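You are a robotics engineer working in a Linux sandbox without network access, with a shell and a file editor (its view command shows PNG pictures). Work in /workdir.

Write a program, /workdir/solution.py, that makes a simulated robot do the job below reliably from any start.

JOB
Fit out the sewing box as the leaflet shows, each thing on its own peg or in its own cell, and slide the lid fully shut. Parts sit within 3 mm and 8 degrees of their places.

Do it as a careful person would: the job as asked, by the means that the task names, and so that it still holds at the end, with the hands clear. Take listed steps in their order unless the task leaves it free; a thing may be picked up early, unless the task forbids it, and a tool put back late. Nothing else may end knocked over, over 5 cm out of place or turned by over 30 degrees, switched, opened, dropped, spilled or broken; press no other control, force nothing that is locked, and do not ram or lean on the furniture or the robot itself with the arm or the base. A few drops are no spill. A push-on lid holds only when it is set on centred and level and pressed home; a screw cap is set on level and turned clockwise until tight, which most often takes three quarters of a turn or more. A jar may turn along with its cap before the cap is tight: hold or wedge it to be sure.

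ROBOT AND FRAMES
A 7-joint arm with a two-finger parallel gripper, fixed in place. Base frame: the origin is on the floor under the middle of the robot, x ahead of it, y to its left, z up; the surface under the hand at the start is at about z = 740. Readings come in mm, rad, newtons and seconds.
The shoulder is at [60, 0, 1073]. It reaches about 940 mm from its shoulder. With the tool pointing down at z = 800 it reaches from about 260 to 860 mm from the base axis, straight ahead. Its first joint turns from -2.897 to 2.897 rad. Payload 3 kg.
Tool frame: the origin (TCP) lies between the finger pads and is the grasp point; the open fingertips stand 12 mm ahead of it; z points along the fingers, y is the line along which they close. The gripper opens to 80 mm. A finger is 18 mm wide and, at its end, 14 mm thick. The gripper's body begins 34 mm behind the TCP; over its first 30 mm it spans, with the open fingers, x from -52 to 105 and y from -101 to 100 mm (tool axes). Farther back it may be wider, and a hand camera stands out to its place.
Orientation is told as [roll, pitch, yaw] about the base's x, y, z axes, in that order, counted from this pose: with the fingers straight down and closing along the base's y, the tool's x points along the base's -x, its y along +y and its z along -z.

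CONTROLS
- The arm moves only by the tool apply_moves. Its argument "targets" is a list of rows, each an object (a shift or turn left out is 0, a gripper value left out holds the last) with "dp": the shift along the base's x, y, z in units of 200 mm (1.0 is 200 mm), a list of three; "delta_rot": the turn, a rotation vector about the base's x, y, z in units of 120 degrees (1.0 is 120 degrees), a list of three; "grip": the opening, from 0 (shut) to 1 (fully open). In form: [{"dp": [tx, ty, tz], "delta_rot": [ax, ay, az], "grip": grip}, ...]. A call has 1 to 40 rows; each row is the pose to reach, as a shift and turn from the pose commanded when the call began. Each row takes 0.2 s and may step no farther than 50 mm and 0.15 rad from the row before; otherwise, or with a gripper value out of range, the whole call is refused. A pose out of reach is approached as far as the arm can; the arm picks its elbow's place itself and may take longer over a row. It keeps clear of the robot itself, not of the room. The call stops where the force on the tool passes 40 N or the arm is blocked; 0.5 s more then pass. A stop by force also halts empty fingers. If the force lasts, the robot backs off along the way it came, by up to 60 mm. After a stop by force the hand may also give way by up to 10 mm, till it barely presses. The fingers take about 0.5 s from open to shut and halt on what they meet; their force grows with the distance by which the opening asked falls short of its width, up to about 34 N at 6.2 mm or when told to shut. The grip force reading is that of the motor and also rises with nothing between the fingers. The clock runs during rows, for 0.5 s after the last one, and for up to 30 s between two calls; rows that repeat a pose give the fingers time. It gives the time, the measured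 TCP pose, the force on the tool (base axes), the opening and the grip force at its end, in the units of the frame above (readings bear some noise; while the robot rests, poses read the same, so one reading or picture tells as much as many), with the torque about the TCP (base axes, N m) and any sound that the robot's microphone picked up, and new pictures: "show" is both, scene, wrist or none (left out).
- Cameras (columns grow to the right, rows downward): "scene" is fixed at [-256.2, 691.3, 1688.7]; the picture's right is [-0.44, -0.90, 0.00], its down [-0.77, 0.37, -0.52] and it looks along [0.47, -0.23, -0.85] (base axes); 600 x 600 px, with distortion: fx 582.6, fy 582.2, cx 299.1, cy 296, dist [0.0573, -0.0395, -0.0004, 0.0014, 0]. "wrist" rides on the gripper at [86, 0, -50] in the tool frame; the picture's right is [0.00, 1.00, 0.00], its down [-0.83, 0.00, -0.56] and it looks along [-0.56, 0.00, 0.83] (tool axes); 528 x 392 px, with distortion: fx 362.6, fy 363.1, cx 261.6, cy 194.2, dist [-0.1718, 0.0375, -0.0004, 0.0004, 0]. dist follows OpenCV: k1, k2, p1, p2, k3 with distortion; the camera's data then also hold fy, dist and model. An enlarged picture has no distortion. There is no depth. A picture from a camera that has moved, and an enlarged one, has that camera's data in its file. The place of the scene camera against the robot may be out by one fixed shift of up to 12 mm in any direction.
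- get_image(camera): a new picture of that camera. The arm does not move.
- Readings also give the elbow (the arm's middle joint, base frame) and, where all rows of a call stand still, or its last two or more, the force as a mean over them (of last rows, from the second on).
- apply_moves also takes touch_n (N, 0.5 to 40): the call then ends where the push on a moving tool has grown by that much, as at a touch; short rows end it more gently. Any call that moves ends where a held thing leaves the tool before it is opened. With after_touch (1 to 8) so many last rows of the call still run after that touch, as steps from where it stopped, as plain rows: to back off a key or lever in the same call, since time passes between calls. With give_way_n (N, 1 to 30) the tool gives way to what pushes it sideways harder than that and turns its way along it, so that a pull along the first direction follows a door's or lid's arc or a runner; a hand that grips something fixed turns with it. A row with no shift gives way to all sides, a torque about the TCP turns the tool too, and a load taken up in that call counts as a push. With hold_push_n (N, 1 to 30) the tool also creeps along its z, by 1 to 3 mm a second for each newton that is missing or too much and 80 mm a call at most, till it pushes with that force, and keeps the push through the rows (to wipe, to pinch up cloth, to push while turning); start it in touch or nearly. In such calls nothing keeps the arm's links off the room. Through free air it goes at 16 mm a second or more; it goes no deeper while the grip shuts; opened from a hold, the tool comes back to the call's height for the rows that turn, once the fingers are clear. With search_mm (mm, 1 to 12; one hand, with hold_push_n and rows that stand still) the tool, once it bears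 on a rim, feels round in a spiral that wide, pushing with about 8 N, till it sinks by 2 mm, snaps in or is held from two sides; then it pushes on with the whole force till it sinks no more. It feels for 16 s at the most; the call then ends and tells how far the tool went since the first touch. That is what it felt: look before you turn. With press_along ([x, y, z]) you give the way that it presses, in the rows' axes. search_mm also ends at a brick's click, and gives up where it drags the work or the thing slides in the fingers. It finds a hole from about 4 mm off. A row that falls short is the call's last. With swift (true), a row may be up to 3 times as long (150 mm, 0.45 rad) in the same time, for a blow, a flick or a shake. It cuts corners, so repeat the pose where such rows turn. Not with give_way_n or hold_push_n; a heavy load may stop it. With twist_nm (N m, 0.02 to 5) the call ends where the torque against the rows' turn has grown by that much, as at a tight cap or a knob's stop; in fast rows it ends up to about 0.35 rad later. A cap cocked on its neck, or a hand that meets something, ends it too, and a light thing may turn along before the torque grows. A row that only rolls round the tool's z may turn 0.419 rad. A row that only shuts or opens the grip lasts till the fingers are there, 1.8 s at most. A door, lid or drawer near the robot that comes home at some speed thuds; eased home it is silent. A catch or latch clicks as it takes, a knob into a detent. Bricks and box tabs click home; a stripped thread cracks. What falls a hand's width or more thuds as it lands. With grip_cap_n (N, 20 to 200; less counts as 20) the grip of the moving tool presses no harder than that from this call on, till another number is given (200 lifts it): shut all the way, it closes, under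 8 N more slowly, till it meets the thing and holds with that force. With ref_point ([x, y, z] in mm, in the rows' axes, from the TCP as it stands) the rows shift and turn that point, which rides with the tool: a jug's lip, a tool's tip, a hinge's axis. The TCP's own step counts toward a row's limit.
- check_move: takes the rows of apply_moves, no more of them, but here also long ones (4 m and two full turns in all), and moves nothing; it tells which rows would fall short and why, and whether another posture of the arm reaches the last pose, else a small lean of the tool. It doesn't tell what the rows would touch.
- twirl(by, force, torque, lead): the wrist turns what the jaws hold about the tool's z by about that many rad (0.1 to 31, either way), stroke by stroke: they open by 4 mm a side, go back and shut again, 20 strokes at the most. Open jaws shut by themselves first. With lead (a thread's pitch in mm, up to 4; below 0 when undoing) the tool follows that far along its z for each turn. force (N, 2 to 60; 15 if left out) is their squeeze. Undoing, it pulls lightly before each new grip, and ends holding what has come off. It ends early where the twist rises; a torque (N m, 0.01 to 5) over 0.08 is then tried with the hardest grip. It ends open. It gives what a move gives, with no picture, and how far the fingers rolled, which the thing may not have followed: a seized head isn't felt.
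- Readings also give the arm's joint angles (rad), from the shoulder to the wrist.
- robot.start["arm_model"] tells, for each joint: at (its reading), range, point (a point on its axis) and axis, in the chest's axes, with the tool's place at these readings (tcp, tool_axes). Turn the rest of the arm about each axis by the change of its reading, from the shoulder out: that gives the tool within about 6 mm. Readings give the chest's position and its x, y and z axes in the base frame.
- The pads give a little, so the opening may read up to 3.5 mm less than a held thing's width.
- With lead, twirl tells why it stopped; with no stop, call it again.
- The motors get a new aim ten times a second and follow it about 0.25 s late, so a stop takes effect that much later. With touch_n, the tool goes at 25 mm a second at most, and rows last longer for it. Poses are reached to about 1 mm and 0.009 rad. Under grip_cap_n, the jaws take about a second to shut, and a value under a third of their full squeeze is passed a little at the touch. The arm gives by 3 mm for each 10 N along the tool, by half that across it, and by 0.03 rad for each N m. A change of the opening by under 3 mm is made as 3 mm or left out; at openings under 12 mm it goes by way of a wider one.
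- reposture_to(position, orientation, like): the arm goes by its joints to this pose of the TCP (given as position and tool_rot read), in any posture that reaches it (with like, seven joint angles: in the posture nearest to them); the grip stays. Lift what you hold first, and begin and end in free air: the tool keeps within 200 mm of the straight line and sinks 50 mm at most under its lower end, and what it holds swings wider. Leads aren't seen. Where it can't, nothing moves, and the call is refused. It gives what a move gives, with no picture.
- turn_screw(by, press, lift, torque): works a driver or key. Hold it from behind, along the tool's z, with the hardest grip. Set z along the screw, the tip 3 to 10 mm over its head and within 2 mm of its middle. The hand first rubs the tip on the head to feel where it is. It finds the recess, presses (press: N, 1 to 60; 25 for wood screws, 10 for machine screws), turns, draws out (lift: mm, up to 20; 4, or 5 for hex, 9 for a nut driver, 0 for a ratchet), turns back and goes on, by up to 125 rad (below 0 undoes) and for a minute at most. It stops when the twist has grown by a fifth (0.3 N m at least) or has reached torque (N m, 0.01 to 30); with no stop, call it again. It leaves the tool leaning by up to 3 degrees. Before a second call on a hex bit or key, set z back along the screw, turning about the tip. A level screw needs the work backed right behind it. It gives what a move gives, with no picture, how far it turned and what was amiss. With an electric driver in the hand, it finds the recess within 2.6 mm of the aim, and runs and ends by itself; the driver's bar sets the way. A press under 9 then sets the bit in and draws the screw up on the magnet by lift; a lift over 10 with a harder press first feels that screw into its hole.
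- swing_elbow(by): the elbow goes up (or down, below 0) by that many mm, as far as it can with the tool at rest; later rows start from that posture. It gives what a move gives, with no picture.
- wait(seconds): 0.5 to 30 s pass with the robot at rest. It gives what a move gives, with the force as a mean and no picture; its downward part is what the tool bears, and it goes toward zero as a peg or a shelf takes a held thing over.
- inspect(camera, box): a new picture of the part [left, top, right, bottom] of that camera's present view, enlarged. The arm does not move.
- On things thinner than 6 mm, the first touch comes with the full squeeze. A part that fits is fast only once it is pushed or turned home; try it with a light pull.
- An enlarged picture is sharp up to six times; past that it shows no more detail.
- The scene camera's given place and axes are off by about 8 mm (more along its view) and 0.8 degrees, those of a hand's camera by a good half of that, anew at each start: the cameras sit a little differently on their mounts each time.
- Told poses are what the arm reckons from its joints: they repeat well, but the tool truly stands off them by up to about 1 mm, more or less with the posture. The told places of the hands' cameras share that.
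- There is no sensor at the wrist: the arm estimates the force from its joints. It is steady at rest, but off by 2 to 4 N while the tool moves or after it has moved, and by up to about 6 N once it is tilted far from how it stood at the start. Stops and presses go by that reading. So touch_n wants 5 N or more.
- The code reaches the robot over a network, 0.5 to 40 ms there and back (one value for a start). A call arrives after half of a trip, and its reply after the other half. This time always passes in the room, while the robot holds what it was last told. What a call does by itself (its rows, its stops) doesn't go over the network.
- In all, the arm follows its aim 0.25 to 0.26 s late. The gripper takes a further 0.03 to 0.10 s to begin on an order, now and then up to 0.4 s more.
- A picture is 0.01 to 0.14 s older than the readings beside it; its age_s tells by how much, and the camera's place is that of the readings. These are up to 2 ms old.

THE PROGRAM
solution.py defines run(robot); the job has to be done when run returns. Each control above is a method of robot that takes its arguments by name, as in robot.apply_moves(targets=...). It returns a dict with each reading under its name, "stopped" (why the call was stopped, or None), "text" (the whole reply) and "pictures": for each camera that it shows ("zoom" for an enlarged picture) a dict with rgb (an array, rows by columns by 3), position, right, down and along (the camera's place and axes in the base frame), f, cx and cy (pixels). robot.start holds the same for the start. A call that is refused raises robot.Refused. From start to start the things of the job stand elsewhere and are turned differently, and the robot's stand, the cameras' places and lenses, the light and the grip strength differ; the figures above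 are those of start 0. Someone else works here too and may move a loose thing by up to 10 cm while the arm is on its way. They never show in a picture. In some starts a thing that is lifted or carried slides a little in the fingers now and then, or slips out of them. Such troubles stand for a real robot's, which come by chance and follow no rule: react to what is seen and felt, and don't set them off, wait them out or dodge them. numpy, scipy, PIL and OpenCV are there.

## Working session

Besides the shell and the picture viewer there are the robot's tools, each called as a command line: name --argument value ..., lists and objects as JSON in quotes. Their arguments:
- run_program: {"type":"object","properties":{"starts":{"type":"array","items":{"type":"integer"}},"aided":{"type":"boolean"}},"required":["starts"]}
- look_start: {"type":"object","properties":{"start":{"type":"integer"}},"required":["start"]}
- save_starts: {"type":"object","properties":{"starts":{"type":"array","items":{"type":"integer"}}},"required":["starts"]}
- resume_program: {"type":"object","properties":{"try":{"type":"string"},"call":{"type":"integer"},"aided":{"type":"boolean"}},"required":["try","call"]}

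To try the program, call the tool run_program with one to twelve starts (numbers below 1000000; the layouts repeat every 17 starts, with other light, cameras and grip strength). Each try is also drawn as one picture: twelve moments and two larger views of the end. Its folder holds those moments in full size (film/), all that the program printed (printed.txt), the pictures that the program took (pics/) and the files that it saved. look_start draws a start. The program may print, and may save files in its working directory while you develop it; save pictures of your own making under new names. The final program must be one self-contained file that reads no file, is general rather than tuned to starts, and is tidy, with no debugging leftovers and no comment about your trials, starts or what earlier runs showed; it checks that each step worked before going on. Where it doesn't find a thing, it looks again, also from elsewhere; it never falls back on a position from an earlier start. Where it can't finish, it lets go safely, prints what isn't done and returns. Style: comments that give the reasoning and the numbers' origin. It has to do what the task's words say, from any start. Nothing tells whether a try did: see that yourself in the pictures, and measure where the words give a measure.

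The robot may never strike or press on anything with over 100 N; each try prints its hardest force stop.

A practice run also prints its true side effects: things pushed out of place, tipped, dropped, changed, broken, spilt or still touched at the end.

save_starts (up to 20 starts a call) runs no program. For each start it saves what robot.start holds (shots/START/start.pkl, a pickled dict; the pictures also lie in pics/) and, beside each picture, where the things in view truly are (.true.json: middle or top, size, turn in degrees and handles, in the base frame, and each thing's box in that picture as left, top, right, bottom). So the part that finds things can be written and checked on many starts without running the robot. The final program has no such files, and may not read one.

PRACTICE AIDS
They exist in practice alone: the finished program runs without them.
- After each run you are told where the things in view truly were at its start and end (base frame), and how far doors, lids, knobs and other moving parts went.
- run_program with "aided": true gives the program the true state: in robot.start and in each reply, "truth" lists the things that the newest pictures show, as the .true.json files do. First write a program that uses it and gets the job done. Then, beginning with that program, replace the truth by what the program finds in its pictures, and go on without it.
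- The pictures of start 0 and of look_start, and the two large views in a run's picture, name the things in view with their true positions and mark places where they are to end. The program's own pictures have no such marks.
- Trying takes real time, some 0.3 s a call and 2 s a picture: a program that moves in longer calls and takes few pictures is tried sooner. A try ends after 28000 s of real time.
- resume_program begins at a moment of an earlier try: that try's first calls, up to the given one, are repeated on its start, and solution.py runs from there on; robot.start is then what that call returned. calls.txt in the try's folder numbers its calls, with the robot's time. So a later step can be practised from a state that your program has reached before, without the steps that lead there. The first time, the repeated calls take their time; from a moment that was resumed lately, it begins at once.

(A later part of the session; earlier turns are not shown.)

```bash
cd /workdir && cat src/c_vision.py
```

```text
# ---------------------------------------------------------------- pictures

# The wrist camera in the tool frame, from its told place beside the TCP's reading.
MOUNT = frame(Y, (-0.827, 0, -0.5622), (-0.5622, 0, 0.827), (86.2, 0, -50.5))

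# Hue from, hue to (degrees) and least saturation, once the board is given its
# usual blue.  Taken from pictures of the kit, with room for shade and glare.
COLOURS = {
    "board": (192, 236, 0.17), "pink": (300, 346, 0.28), "orange": (5, 31, 0.60),
    "green": (100, 175, 0.30), "purple": (243, 290, 0.32), "brass": (20, 100, 0.35),
    "yellow": (39, 62, 0.45), "red": (345, 372, 0.45), "wood": (20, 46, 0.17),
    "brown": (-25, 38, 0.20), "deep blue": (195, 230, 0.30),
}
BOARD_BLUE = np.array([0.725, 0.99, 1.32])
PLAN_HALF, PLAN_STEP = 1200, 2
MARGIN = 40     # px by which a picture grows all round as its distortion is taken out


def finger_shape(opening):
    """Pads, shanks and mounts of both fingers in the tool frame, a little oversize."""
    fingers = Shape(1)
    for s in (-1, 1):
        for low, high, top, bottom in ((-0.5, 16, -8, 13.5), (4, 22, -16, -8), (9, 28, -40, -16)):
            fingers.solid((-11, 11), (s * (opening / 2 + low), s * (opening / 2 + high)), (top, bottom))
    return fingers


@lru_cache(maxsize=2)
def lens_maps(fx, fy, cx, cy, dist, width, height):
    """Maps that take the distortion out."""
    told = np.array([[fx, 0, cx], [0, fy, cy], [0, 0, 1]])
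    plain = np.array([[fx, 0, cx + MARGIN], [0, fx, cy + MARGIN], [0, 0, 1]])
    return cv2.initUndistortRectifyMap(told, np.array(dist), None, plain,
                                       (width + 2 * MARGIN, height + 2 * MARGIN), cv2.CV_32FC1)


def told_pose(picture):
    return frame(picture["right"], picture["down"], picture["along"], picture["position"])


def sample(image, pixels):
    """The image's values at the nearest pixels."""
    u = np.clip(np.rint(pixels[..., 0]).astype(int), 0, image.shape[1] - 1)
    v = np.clip(np.rint(pixels[..., 1]).astype(int), 0, image.shape[0] - 1)
    return image[v, u]


def warmth(rgb):
    return (rgb[..., 0] + rgb[..., 1] - 2 * rgb[..., 2]) / (rgb[..., 0] + rgb[..., 1] + rgb[..., 2] + 10)


class Camera:
    """What has been learned about a camera: its mount's error, its colour cast,
    and how clearly it shows edges (1 for a good camera)."""

    def __init__(self):
        self.error = np.eye(4)
        self.clarity = 1.0
        self.gains = np.ones(3)
        self.table_warmth = 0.0

    def balance(self, pictures):
        pixels = np.vstack([p["rgb"][::4, ::4].reshape(-1, 3) for p in pictures]).astype(float)
        blue = pixels[(pixels[:, 2] > 1.25 * pixels[:, 0] + 5) & (pixels[:, 1] > pixels[:, 0])]
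        if len(blue) > 200:
            tint = np.median(blue / blue.mean(1, keepdims=True), axis=0)
            self.gains = BOARD_BLUE / tint
        pixels *= self.gains
        pale = warmth(pixels[pixels.mean(1) > 80])
        if (abs(pale) < 0.06).sum() > 200:
            self.table_warmth = np.median(pale[abs(pale) < 0.06])


class View:
    """One picture, free of distortion, with the pose that it was taken from."""

    def __init__(self, picture, camera, opening=None):
        self.camera = camera
        self.told = told_pose(picture)
        self.tool = self.told @ inv(MOUNT)
        self.fingers = None if opening is None else finger_shape(opening)
        self.f, self.centre = picture["f"], np.array([picture["cx"], picture["cy"]])
        self.rgb = picture["rgb"]
        height, width = self.rgb.shape[:2]
        rows, columns = np.indices((height, width))
        if "dist" in picture:
            columns, rows = lens_maps(self.f, picture["fy"], *self.centre, tuple(picture["dist"]),
                                      width, height)
            self.rgb = cv2.remap(self.rgb, columns, rows, cv2.INTER_CUBIC, borderMode=cv2.BORDER_REPLICATE)
            self.centre = self.centre + MARGIN
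        self.valid = (columns > 2) & (columns < width - 3) & (rows > 2) & (rows < height - 3)
        self.valid[[0, -1]] = self.valid[:, [0, -1]] = False
        self.masks = {}

    @property
    def pose(self):
        return self.told @ self.camera.error

    @property
    def eye(self):
        return self.pose[:3, 3]

    def project(self, points):
        pose = self.pose
        local = (points - pose[:3, 3]) @ pose[:3, :3]
        return self.f * local[..., :2] / np.maximum(local[..., 2:], 1) + self.centre

    def meet(self, pixels, z):
        """Where the lines of sight through these pixels reach height z."""
        rays = np.c_[(pixels - self.centre) / self.f, np.ones(len(pixels))] @ self.pose[:3, :3].T
        return self.eye + rays * (z - self.eye[2]) / np.minimum(rays[:, 2:], -1e-3)

    def scale(self, point):
        """Pixels per mm at a point."""
        return self.f / max((point - self.eye) @ self.pose[:3, 2], 20)

    def sees(self, points, cover=()):
        """Which points are in the picture and behind neither fingers nor cover."""
        seen = sample(self.valid, self.project(points))
        screens = [(thing.shape, thing.pose) for thing in cover]
        for shape, pose in screens + [(self.fingers, self.tool)] * bool(self.fingers):
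            if not seen.any():
                break
            back = inv(pose)
            local, eye = carry(back, points[seen]), carry(back, self.eye)
            if shape is self.fingers or (norm(np.cross(unit(local - eye), shape.middle - eye), axis=1)
                                         < shape.radius).any():
                seen[seen] = ~shape.hides(local, eye)
        return seen

    def from_above(self, image, z):
        """The image laid on the level z, as a plan of the robot's surroundings."""
        corners = np.float32([(0, 0), (400, 0), (400, 300), (0, 300)])
        onto = np.float32((self.meet(corners, z)[:, :2] + PLAN_HALF) / PLAN_STEP)
        size = (2 * PLAN_HALF // PLAN_STEP,) * 2
        return cv2.warpPerspective(image * self.valid, cv2.getPerspectiveTransform(corners, onto), size)

    @cached_property
    def tones(self):
        """The picture with the root taken, so that edges in shade count too."""
        return cv2.GaussianBlur(np.sqrt(self.rgb.astype(np.float32) + 4), (0, 0), 0.7)

    def mask(self, colour):
        """How much each pixel has this colour, from 0 to 255."""
        if colour not in self.masks:
            rgb = cv2.GaussianBlur(self.rgb, (0, 0), 0.8) * self.camera.gains.astype(np.float32)
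            hue, saturation, _ = cv2.split(cv2.cvtColor(rgb, cv2.COLOR_RGB2HSV))
            if colour == "cream":
                # A bobbin is about 0.07 warmer than the table, wood 0.3 or more.
                warmer = warmth(rgb) - self.camera.table_warmth
                share = ramp(warmer, 0.015, 0.04) * ramp(warmer, 0.27, 0.2)
            else:
                low, high, least = COLOURS[colour]
                off = abs(wrap(hue - (low + high) / 2)) - (high - low) / 2
                share = ramp(off, 3, -3) * ramp(saturation, least - 0.06, least + 0.06)
            if colour == "brass":
                share = np.maximum(share, self.rgb[..., 1] > 235)       # it mirrors the lamps
            self.masks[colour] = (255 * share).astype(np.uint8)
        return self.masks[colour]

    @cached_property
    def plain_board(self):
        """Pixels well inside the board, whose printed grid is no edge of a thing."""
        board = cv2.morphologyEx(self.mask("board"), cv2.MORPH_CLOSE, np.ones((3, 3)))
        return cv2.erode(board, np.ones((5, 5))) > 200

    @cached_property
    def grain(self):
        """Edge normals as complex numbers of twice their angle, for a quick search."""
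        gx, gy = (cv2.Sobel(self.tones, cv2.CV_32F, *order, scale=1 / 8) for order in ((1, 0), (0, 1)))
        xx, yy, xy = (gx * gx).sum(2), (gy * gy).sum(2), (gx * gy).sum(2)
        power = xx + yy
        weight = ~self.plain_board / (power + 0.5 * cv2.GaussianBlur(power, (0, 0), 1.5) + 0.08)
        both = cv2.GaussianBlur(np.dstack([xx - yy, 2 * xy]) * weight[..., None], (0, 0), 1.0)
        return both.view(np.complex64)[..., 0]

    def edges_across(self, pixels, normals, reach, most):
        """The strongest edges within reach along each normal: offsets (px) and weights."""
        offsets = np.arange(-np.ceil(reach) - 1, np.ceil(reach) + 1.1, 0.5)
        spots = pixels[:, None] + normals[:, None] * offsets[:, None]
        aside = 1.3 * (normals @ [[0, 1], [-1, 0]])[:, None]
        left, middle, right = (cv2.remap(self.tones, (spots + s * aside).astype(np.float32), None,
                                         cv2.INTER_LINEAR, borderMode=cv2.BORDER_REPLICATE)
                               for s in (-1, 0, 1))
        mean = (left + middle + right) / 3
        slope = norm(mean[:, 2:] - mean[:, :-2], axis=2)
        askew = norm(left - right, axis=2)[:, 2:-2] / 2.6
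        before, peak, after = slope[:, :-2], slope[:, 1:-1], slope[:, 2:]
        where = offsets[2:-2] + 0.25 * (before - after) / np.minimum(before - 2 * peak + after, -1e-6)
        weight = peak ** 2 / (peak ** 2 + 4 * askew ** 2 + 0.05) * (0.6 + 0.4 * np.tanh(peak))
        weight *= (peak >= before) & (peak > after) & ~sample(self.plain_board, spots[:, 2:-2])
        best = np.argsort(-weight, axis=1)[:, :most]
        weight = np.take_along_axis(weight, best, 1)
        return np.where(weight > 0, np.take_along_axis(where, best, 1), 0), weight


# ------------------------------------------------------------ fitting poses

class Match:
    """A shape's outline in one view, with the picture's edges found near it."""

    def __init__(self, view, shape, pose, cover, reach):
        points, ways, outward = shape.outline(carry(inv(pose), view.eye))
        points, ways = carry(pose, points), ways @ pose[:3, :3].T
        pixels = view.project(points)
        tangents = view.project(points + 0.1 * ways) - pixels
        centre = carry(pose, shape.middle)
        self.view, self.scale = view, view.scale(centre)
        keep = view.sees(points, cover) & (norm(tangents, axis=1) > 0.025 * self.scale)
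        self.count = keep.sum()
        if not self.count:
            return
        self.pixels, self.points = pixels[keep], points[keep]
        normals = unit(tangents[keep]) @ [[0, 1], [-1, 0]]
        side = (view.project(self.points + 0.1 * outward[keep] @ pose[:3, :3].T) - self.pixels) * normals
        self.normals = normals
        self.outward = normals * np.sign(side.sum(1).round(6))[:, None]
        span = max(2.0, reach * self.scale)
        self.offsets, self.weights = view.edges_across(self.pixels, normals, span, 3 + int(span / 3))
        # How each sample moves along its normal (px) as the pose is nudged.
        axes = view.pose[:3, :3]
        local = (self.points - view.eye) @ axes
        pull = np.c_[normals, -(normals * local[:, :2]).sum(1) / local[:, 2]] * view.f / local[:, 2:]
        self.by_camera = -np.c_[pull, np.cross(local, pull)]
        pull = pull @ axes.T
        self.by_pose = np.c_[pull, np.cross(self.points - centre, pull)]

    def nearest(self, moved, width):
        """Each sample's likeliest edge after moving so far: its offset and weight."""
        weights = self.weights * np.exp(-0.5 * ((self.offsets - moved[:, None]) / width) ** 2)
        best = np.arange(self.count), weights.argmax(1)
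        return self.offsets[best], weights[best]

    def support(self):
        """For each sample, from 0 to 1, how clear an edge lies right on it."""
        return self.nearest(np.zeros(self.count), self.width(0.3))[1]

    def width(self, mm):
        return np.hypot(0.6, mm * self.scale)


def match_all(views, shape, pose, cover, reach):
    matches = [Match(view, shape, pose, cover, reach) for view in views]
    return [match for match in matches if match.count]


def best_step(matches, spread, reach):
    """The nudge that lays the outline best on the edges, by shrinking random search.

    Plain descent would catch on the wrong one of two parallel edges.
    """
    mean, root = np.zeros(6), np.eye(6)
    picks = [RANDOM.permutation(m.count)[:500 // len(matches)] for m in matches]
    for mm in reach * np.array([0.25, 0.18, 0.12, 0.08, 0.05, 0.04]):
        trials = mean + RANDOM.normal(size=(700, 6)) @ root.T
        score = -0.5 * (trials ** 2).sum(1)
        for m, pick in zip(matches, picks):
            pitch = m.width(mm) / 2
            bins = np.arange(-reach * m.scale - 4, reach * m.scale + 4, pitch)
            near = np.exp(-0.125 * ((m.offsets[pick, None] - bins[:, None]) / pitch) ** 2)
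            table = (m.weights[pick, None] * near).max(2)
            moved = trials @ (m.by_pose[pick] @ spread).T
            index = np.clip(np.rint((moved - bins[0]) / pitch).astype(int), 0, len(bins) - 1)
            score += table[np.arange(len(pick)), index].sum(1)
        elite = trials[np.argsort(-score)[:30]]
        mean, root = elite[:10].mean(0), np.linalg.cholesky(1.5 * np.cov(elite.T) + 1e-4 * np.eye(6))
    return spread @ mean


def spread_of(shifts, degrees, along=np.eye(3), about=np.eye(3), lever=np.zeros(3)):
    """How far a pose may be off, along three axes and about three, as a matrix.
    The lever runs from the point that the thing turns about to its middle."""
    spread = np.zeros((6, 6))
    spread[:3, :3], spread[3:, 3:] = along * shifts, about * np.radians(degrees)
    spread[:3, 3:] = np.cross(spread[3:, 3:].T, lever).T
    return spread


def refine(shape, pose, views, spread, cover=()):
    """The pose near the given one that fits the views' edges best."""
    reach = min(16.0, 2.2 * max(norm(spread[:3], 2), shape.radius * norm(spread[3:], 2)))
    total = np.zeros(6)
    while reach > 2.5:
        matches = match_all(views, shape, pose, cover, reach)
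        if not matches:
            return pose
        step = best_step(matches, spread * (1 if not total.any() else 0.3), reach)
        pose, total = nudge(pose, step, carry(pose, shape.middle)), total + step
        reach *= 0.3
    for mm in (0.6, 0.3, 0.2):
        matches = match_all(views, shape, pose, cover, 3 * mm)
        # Neighbouring samples err together, so each counts as good to 1.5 px only.
        prior = inv(spread @ spread.T) * 1.5 ** 2
        step = np.zeros(6)
        for _ in range(3):
            left, right = prior.copy(), -prior @ total
            for m in matches:
                offsets, weights = m.nearest(m.by_pose @ step, m.width(mm))
                left += m.by_pose.T * weights @ m.by_pose
                right += m.by_pose.T * weights @ offsets
            step = np.linalg.solve(left, right)
        pose, total = nudge(pose, step, carry(pose, shape.middle)), total + step
    return pose


def calibrate(camera, shape, pose, views, cover=()):
    """Learn the camera's error on its mount from a thing seen with the hand turned
    in several ways; gives the thing's pose.  Each view is first fitted alone,
    because the error (up to about 10 mm and 0.8 degrees) puts them at odds."""
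    alone = [refine(shape, pose, [view], spread_of(6, 1), cover) for view in views]
    prior = np.diag(np.r_[[30] * 3, [0.003, 0.003, 0.2], [10] * 3, [0.02] * 3] ** -2.0)
    for mm in (0.6, 0.6, 0.4, 0.3, 0.2):
        left, right, centre = prior.copy(), np.zeros(12), carry(pose, shape.middle)
        for view, own in zip(views, alone):
            for m in match_all([view], shape, own, cover, 3 * mm):
                offsets, weights = m.nearest(np.zeros(m.count), m.width(mm))
                offsets = offsets + m.by_pose @ np.r_[carry(own, shape.middle) - centre, rotvec(pose, own)]
                both = np.c_[m.by_pose, m.by_camera]
                left += both.T * weights @ both
                right += both.T * weights @ offsets
        step = np.linalg.solve(left, right)
        pose = nudge(pose, step[:6], centre)
        camera.error = camera.error @ nudge(np.eye(4), step[6:], np.zeros(3))
        alone = [refine(shape, pose, [view], spread_of(1, 0.2), cover) for view in views]
    return pose
```

```bash
cd /workdir && cat build.py dev/trace.py dev/sm.py dev/sub.py dev/rp.py; ls dev; ls runs | tail -20
```

```text
import sys,glob
s=''.join(open(f).read() for f in sorted(glob.glob('/workdir/src/*.py')))
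if len(sys.argv)>1:
    s+='\n_ONLY = %s\n'%(sys.argv[2] if len(sys.argv)>2 else None)+open('/workdir/dev/trace.py').read()
    for f in sys.argv[3:]: s+=open(f).read()
compile(s,'solution.py','exec'); open('/workdir/solution.py','w').write(s); print(len(s.split('\n')),'lines')


# ======================= development trace (not part of the final program)
import time as _time, pickle as _pickle, traceback as _tb, resource as _res
np.set_printoptions(suppress=True, precision=1, linewidth=200)
_S = {"pics": [], "events": [], "job": None, "truth": [], "clock": 0}
_out = open("trace.txt", "w")
def _say(*a):
    print(f"[{_S['clock']:.0f}s p{len(_S['pics'])}]", *a, file=_out, flush=True)
class _Spy:
    def __init__(self, robot): self.r = robot; self.start = robot.start; self.Refused = robot.Refused
    def __getattr__(self, name):
        def call(**k):
            r = getattr(self.r, name)(**k); _S["clock"] = r.get("clock", _S["clock"])
            _S["force"] = r.get("ft_force", _S.get("force"))
            if name == "reposture_to" or (name == "swing_elbow" and k["by"] < 0): _say("   POSTURE", name, _S.get("q"), np.degrees(r["joint angles"]).round(), r["position"], r["stopped"])
            if "joint angles" in r: _S["q"] = np.degrees(r["joint angles"]).round()
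            for c, p in r.get("pictures", {}).items():
                _S["pics"].append((c, {a: b for a, b in p.items() if a != "rgb"}, _S["job"].arm.opening if _S["job"] else 80))
            if r.get("truth"): _S["truth"] = r["truth"]
            if name == "apply_moves" and (r["stopped"] or "out of reach" in r["text"]):
                _say("   STOP", str(r["stopped"])[:110], r["position"], r["ft_force"], r["gripper_width"], [l[:150] for l in r["text"].split("\n") if "reach" in l or "sound" in l])
            elif name == "apply_moves" and "sound" in r["text"]:
                _say("   ", [l[:150] for l in r["text"].split("\n") if "sound" in l])
            if name == "check_move" and _S.get("cm", 0) < 3: _S["cm"] = _S.get("cm", 0) + 1; _say("check", {a: b for a, b in r.items() if a != "pictures"})
            return r
        return call
def _event(name, part=None, **k):
    b = _S["job"].bench
    _S["events"].append(dict(name=name, pic=len(_S["pics"]), part=None if part is None else b.parts.index(part), poses=[None if p.pose is None else p.pose.copy() for p in b.parts],
        held=None if b.held is None else b.parts.index(b.held), hold=None if b.hold is None else b.hold.copy(), tool=b.arm.pose.copy(), truth=_S["truth"], **k))
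def _true(part):
    key = {"box": "sewing box", "divider holder": "XX", "bobbin": "cream bobbin", "tape measure": "tape"}.get(part.kind.name, part.kind.name.replace(" reel", " silk"))
    ts = [t for t in _S["truth"] if key in t["name"]]
    if not ts or part.pose is None: return ""
    t = min(ts, key=lambda t: norm(part.middle - t["centre"]))
    return f"| est-true {part.middle - t['centre']} tilt {t['tilt']} yaw {t['yaw']}"
def _where(part):
    if part.pose is None: return "NONE"
    return f"{carry(inv(_S['job'].box.pose), part.middle)} tilt {angle(part.pose[:3, 2], Z):.0f} yaw {heading(part.pose[:3, 0]):.0f}"
def _tool(T):
    return f"(tilt {angle(T[:3, 2], -Z):.0f} spin {spin(T):.0f} r {norm((T[:3, 3] - SHOULDER)[:2]):.0f})"
def _wrap(cls, name, after):
    if not hasattr(cls, name): return
    f = getattr(cls, name)
    def g(self, *a, **k):
        before = _S["job"].bench.hold if _S["job"] else None
        r = f(self, *a, **k); _S["before"] = before; after(self, r, *a); return r
    setattr(cls, name, g)
def _stock(b, r):
    _S["camera"] = (b.camera.error, b.camera.gains, b.camera.table_warmth); _S["clarity"] = b.camera.clarity; _S["board"] = b.board
    _S["extras"] = [[(t.shape.solids, t.pose) for t in ts] for ts in (b.ground, b.leaflet, b.clutter)]
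    _say("stock box", b.box.pose[:3, 3], "offset", b.arm.offset, " ".join(_S.pop("sc", [])), f"clarity {b.camera.clarity:.2f}", "leaflet", len(b.leaflet), "missing", [p.kind.name for p in b.parts if p.pose is None]); _event("stock")
_wrap(Bench, "take_stock", _stock)
_wrap(Bench, "fit", lambda b, r, part, *a: _S.setdefault("sc", []).append(f"fit{r[0]:.2f}"))
_wrap(Bench, "find", lambda b, r, part, *a: _S.setdefault("sc", []).append("find" + ",".join(f"{x[0]:.2f}" for x in r[:3])))
def _loc(b, r, part, *a):
    e = part.errors() if r and hasattr(part, "errors") else (99, 0)
    _say("locate", part.kind.name, " ".join(_S.pop("sc", [])[-6:]), _where(part) if e[0] > 9 else f"HOME err {e[0]:.1f} mm {e[1]:.1f} deg {carry(inv(part.home), part.middle) - part.shape.middle}", _true(part)); _event("locate", part)
_wrap(Bench, "locate", _loc)
_wrap(Job, "choose", lambda j, r, part: _say(f"  plan final={r[1] is part.place}{"" if r[1] in (None, part.place) else " SLOT"} cost {r[0].cost:.1f} grip {r[0].grip.cost:.1f} w {r[0].grip.width} rooms {np.array(r[0].rooms)}", *map(_tool, r[0].tools)))
_wrap(Job, "grasp", lambda j, r, part, *a: (_say("  grasp", r, "opening", j.arm.opening), _event("pick", part)))
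def _hold(j, r, view):
    h0, h1, m = _S["before"], j.bench.hold, j.bench.held.shape.middle
    _say(f"  hold {r:.2f} moved {view.tool[:3, :3] @ (carry(h1, m) - carry(h0, m))} turned {np.degrees(rotvec(h0, h1))} w {j.arm.opening}", _true(j.bench.held)); _event("hold", j.bench.held)
_wrap(Job, "measure_hold", _hold)
def _track(b, r, part, views):
    last = _S.get("box"); _S["box"] = b.box.pose
    if not r or (last is not None and norm((last - b.box.pose)[:3, 3]) > 0.9): _say("  track", part.kind.name, r, f"{likeness(part.kind, part.pose, views, b.cover(part)):.2f}", b.box.pose[:3, 3], f"{heading(b.box.pose[:3, 0]):.1f}"); _event("track", part)
_wrap(Bench, "track", _track)
_wrap(Bench, "box_shift", lambda b, r, *a: _say(f"  watch [{norm(r):.1f}] marks", len(b.box_marks(a[0])), len(b.box_marks(a[1])), "force", _S["force"]))
_wrap(Job, "drag", lambda j, r, part, way: _say("  drag", r, part.kind.name, way))
_wrap(Job, "make_room", lambda j, r, part: _say("  make_room", r))
def _seat(j, r, part, views):
    sc = " ".join(_S.pop("sc", [])[-3:]); e = part.errors()
    if len(views) < 3 or not r or not part.is_home(): _say("seat" if len(views) < 3 else "reseat", part.kind.name, sc, f"s{likeness(part.kind, part.pose, views, j.bench.cover(part)):.2f}", "HOME" if r else "NOT", f"err {e[0]:.1f} mm {e[1]:.1f} deg {carry(inv(part.home), part.middle) - part.shape.middle}", _true(part))
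    _event("seat", part)
_wrap(Job, "is_seated", _seat)
_wrap(Bench, "find_tab", lambda b, r, part, *a: _say("  tab", r, _where(part), _true(part)))
_wrap(Job, "lid_depth", lambda j, r: _say(f"  lid depth {r:.1f}", carry(inv(j.lid_pose(0)), j.lid.pose[:3, 3]), np.degrees(rotvec(j.lid_pose(0), j.lid.pose))))
_wrap(Job, "recheck", lambda j, r: (_say("recheck", " ".join(_S.pop("sc", [])), [f"{p.errors()[0]:.1f}" for p in j.steps]), _event("recheck")))
_let = Job.let_go
def _let_go(self, *a):
    part = self.bench.held; P = self.arm.pose @ self.bench.hold
    _say("  let go" if a[0] else "  DROPPED", "off home", carry(inv(part.home), carry(P, part.shape.middle)) - part.shape.middle if hasattr(part, "home") else "", "force", _S["force"], "q", np.degrees(self.arm.joints).round().astype(int)[[2,4,5]]); _event("let", part)
    return _let(self, *a)
Job.let_go = _let_go
_init = Job.__init__
def _new(self, robot):
    _init(self, robot); _S["job"] = self
    if _ONLY is not None: self.steps = [p for i, p in enumerate(self.steps) if i in _ONLY]
Job.__init__ = _new
_run = run
def run(robot):
    try:
        _run(_Spy(robot))
    except Exception:
        _say(_tb.format_exc()); print(_tb.format_exc()[-600:])
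    finally:
        u = _res.getrusage(_res.RUSAGE_SELF); _say(f"end cpu {u.ru_utime:.0f}s mem {u.ru_maxrss / 1000:.0f} MB")
        _S.pop("job"); _pickle.dump(_S, open("trace.pkl", "wb"))
import sys,re,glob
def short(l):
    l=re.sub(r'stopped in row (\d+): the force on the tool changed.*?lies on the r',r'touch r\1',l); l=re.sub(r'\s+',' ',l); l=l.replace('[ ','[').replace(' ]',']').replace('est-true','e').replace('off home','').replace('final=','')
    return l[:200]
def vec(l,key): return [float(x) for x in re.search(re.escape(key)+r' *\[([^\]]*)\]',l).group(1).split()]
for d in sys.argv[1:]:
  for f in sorted(glob.glob(f'/workdir/runs/{d}/trace.txt')):
    L=open(f).read().split('\n'); print('==',f.split('/')[-2]); i=0; ok=[]
    while i<len(L):
        b=L[i:i+8]; b=[x for x in b]; n=6
        if len(b)>1 and '  tab ' in b[1]: b.pop(1); n+=1
        k=[j for j,x in enumerate(b[:6]) if 'track' in x and 'True' in x]
        for j in k[::-1]: b.pop(j); n+=1
        if len(b)>=6 and 'locate' in b[0] and 'final=True' in b[1] and 'grasp True' in b[2] and ' hold ' in b[3] and 'let go' in b[4] and 'HOME' in b[5]:
            mv=max(map(abs,vec(b[3],'moved'))); sc=lambda l:max(map(float,re.findall(r'(?:fit|find| s)(0\.\d\d)',l)[-2:])); err=float(re.search(r'err (\S+)',b[5]).group(1))
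            et=max(map(abs,vec(b[3],'est-true'))) if 'est-true' in b[3] else 0
            if mv<1.6 and et<2 and err<2.5:
                ok.append(f"{b[0].split('locate ')[1][:3]} {sc(b[0])*100:.0f}/{sc(b[5])*100:.0f} {err}"); i+=n; continue
        if ok: print('   ok:',', '.join(ok)); ok=[]
        l=L[i]; i+=1
        if l and not any(w in l for w in ('grasp True','stock box')) and not ('watch' in l and max(map(abs,vec(l,'watch')))<2): print(short(l))
def sub(f,a,b):
    f='/workdir/src/'+f if '/' not in f else f
    s=open(f).read(); assert s.count(a)==1,(f,a,s.count(a)); open(f,'w').write(s.replace(a,b))
from lib import *
import cv2
exec(src('z'))
class Replay:
    def __init__(s,d):
        d=f'/workdir/runs/{d}'; s.S=S=pickle.load(open(d+'/trace.pkl','rb')); s.ev=S['events']
        s.files=[f for f in sorted(glob.glob(d+'/pics/*.png'),key=lambda f:int(f.split('/')[-1].split('_')[0])) if not f.split('/')[-1].startswith('000')]
        class R: start=pickle.load(open('/workdir/shots/0/start.pkl','rb'))
        s.job=Job(R()); s.b=b=s.job.bench; b.camera.error,b.camera.gains,b.camera.table_warmth=S['camera']; b.board=S['board']; b.camera.clarity=S.get('clarity',0.7 if 'start8' in d else 1.0)
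        def mk(sol,pose):
            sh=Shape(1); sh.solids=sol; return Thing(sh,pose)
        b.ground,b.leaflet,b.clutter=[[mk(*t) for t in ts] for ts in S['extras']]
    def view(s,n):
        "n counts from 1, as p<n> in the trace"
        c,p,o=s.S['pics'][n-1]; return View(dict(p,rgb=cv2.imread(s.files[n-1])[:,:,::-1].copy()),s.b.camera,o)
    def at(s,e):
        b=s.b
        for p,P in zip(b.parts,e['poses']): p.pose=None if P is None else P.copy()
        b.held=None if e['held'] is None else b.parts[e['held']]; b.hold=e['hold']; b.arm.pose=b.arm.aim=e['tool']
        return None if e['part'] is None else b.parts[e['part']]
    def event(s,pic,name=None): return [e for e in s.ev if e['pic']==pic and name in (None,e['name'])][0]
cal.pkl
cal15.pkl
chk.py
ed1.py
ed2.py
ed3.py
leaf.pkl
lib.py
o1.txt
o2.txt
p1.py
p2.py
p3.py
poses0.pkl
poses1.pkl
poses10.pkl
poses11.pkl
poses12.pkl
poses13.pkl
poses14.pkl
poses15.pkl
poses16.pkl
poses2.pkl
poses3.pkl
poses4.pkl
poses5.pkl
poses6.pkl
poses7.pkl
poses8.pkl
poses9.pkl
post.py
prof.out
rp.py
sm.py
sub.py
t1.py
t2.py
t3.py
t4.py
t5.py
t6.py
t7.py
t8.py
t9.py
trace.py
u1.py
u2.py
u3.py
u4.py
u5.py
u6.py
u7.py
u8.py
u9.py
v1.py
v2.py
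v3.py
v4.py
v5.py
w1.py
w2.py
w3.py
w4.py
x1.py
x10.py
x11.py
x12.py
x13.py
x14.py
x15.py
x16.py
x2.py
x3.pkl
x3.py
x4.py
x5.py
x6.py
x7.py
x8.py
x9.py
y1.py
y2.py
y3.py
y4.py
y5.py
y6.py
y7.py
017_start37
017_start38
017_start39
017_start40
017_start41
017_start42
017_start43
017_start44
017_start45
018_start0
018_start1
019_start35
019_start37
019_start38
019_start43
019_start46
019_start47
019_start48
019_start49
019_start50
```

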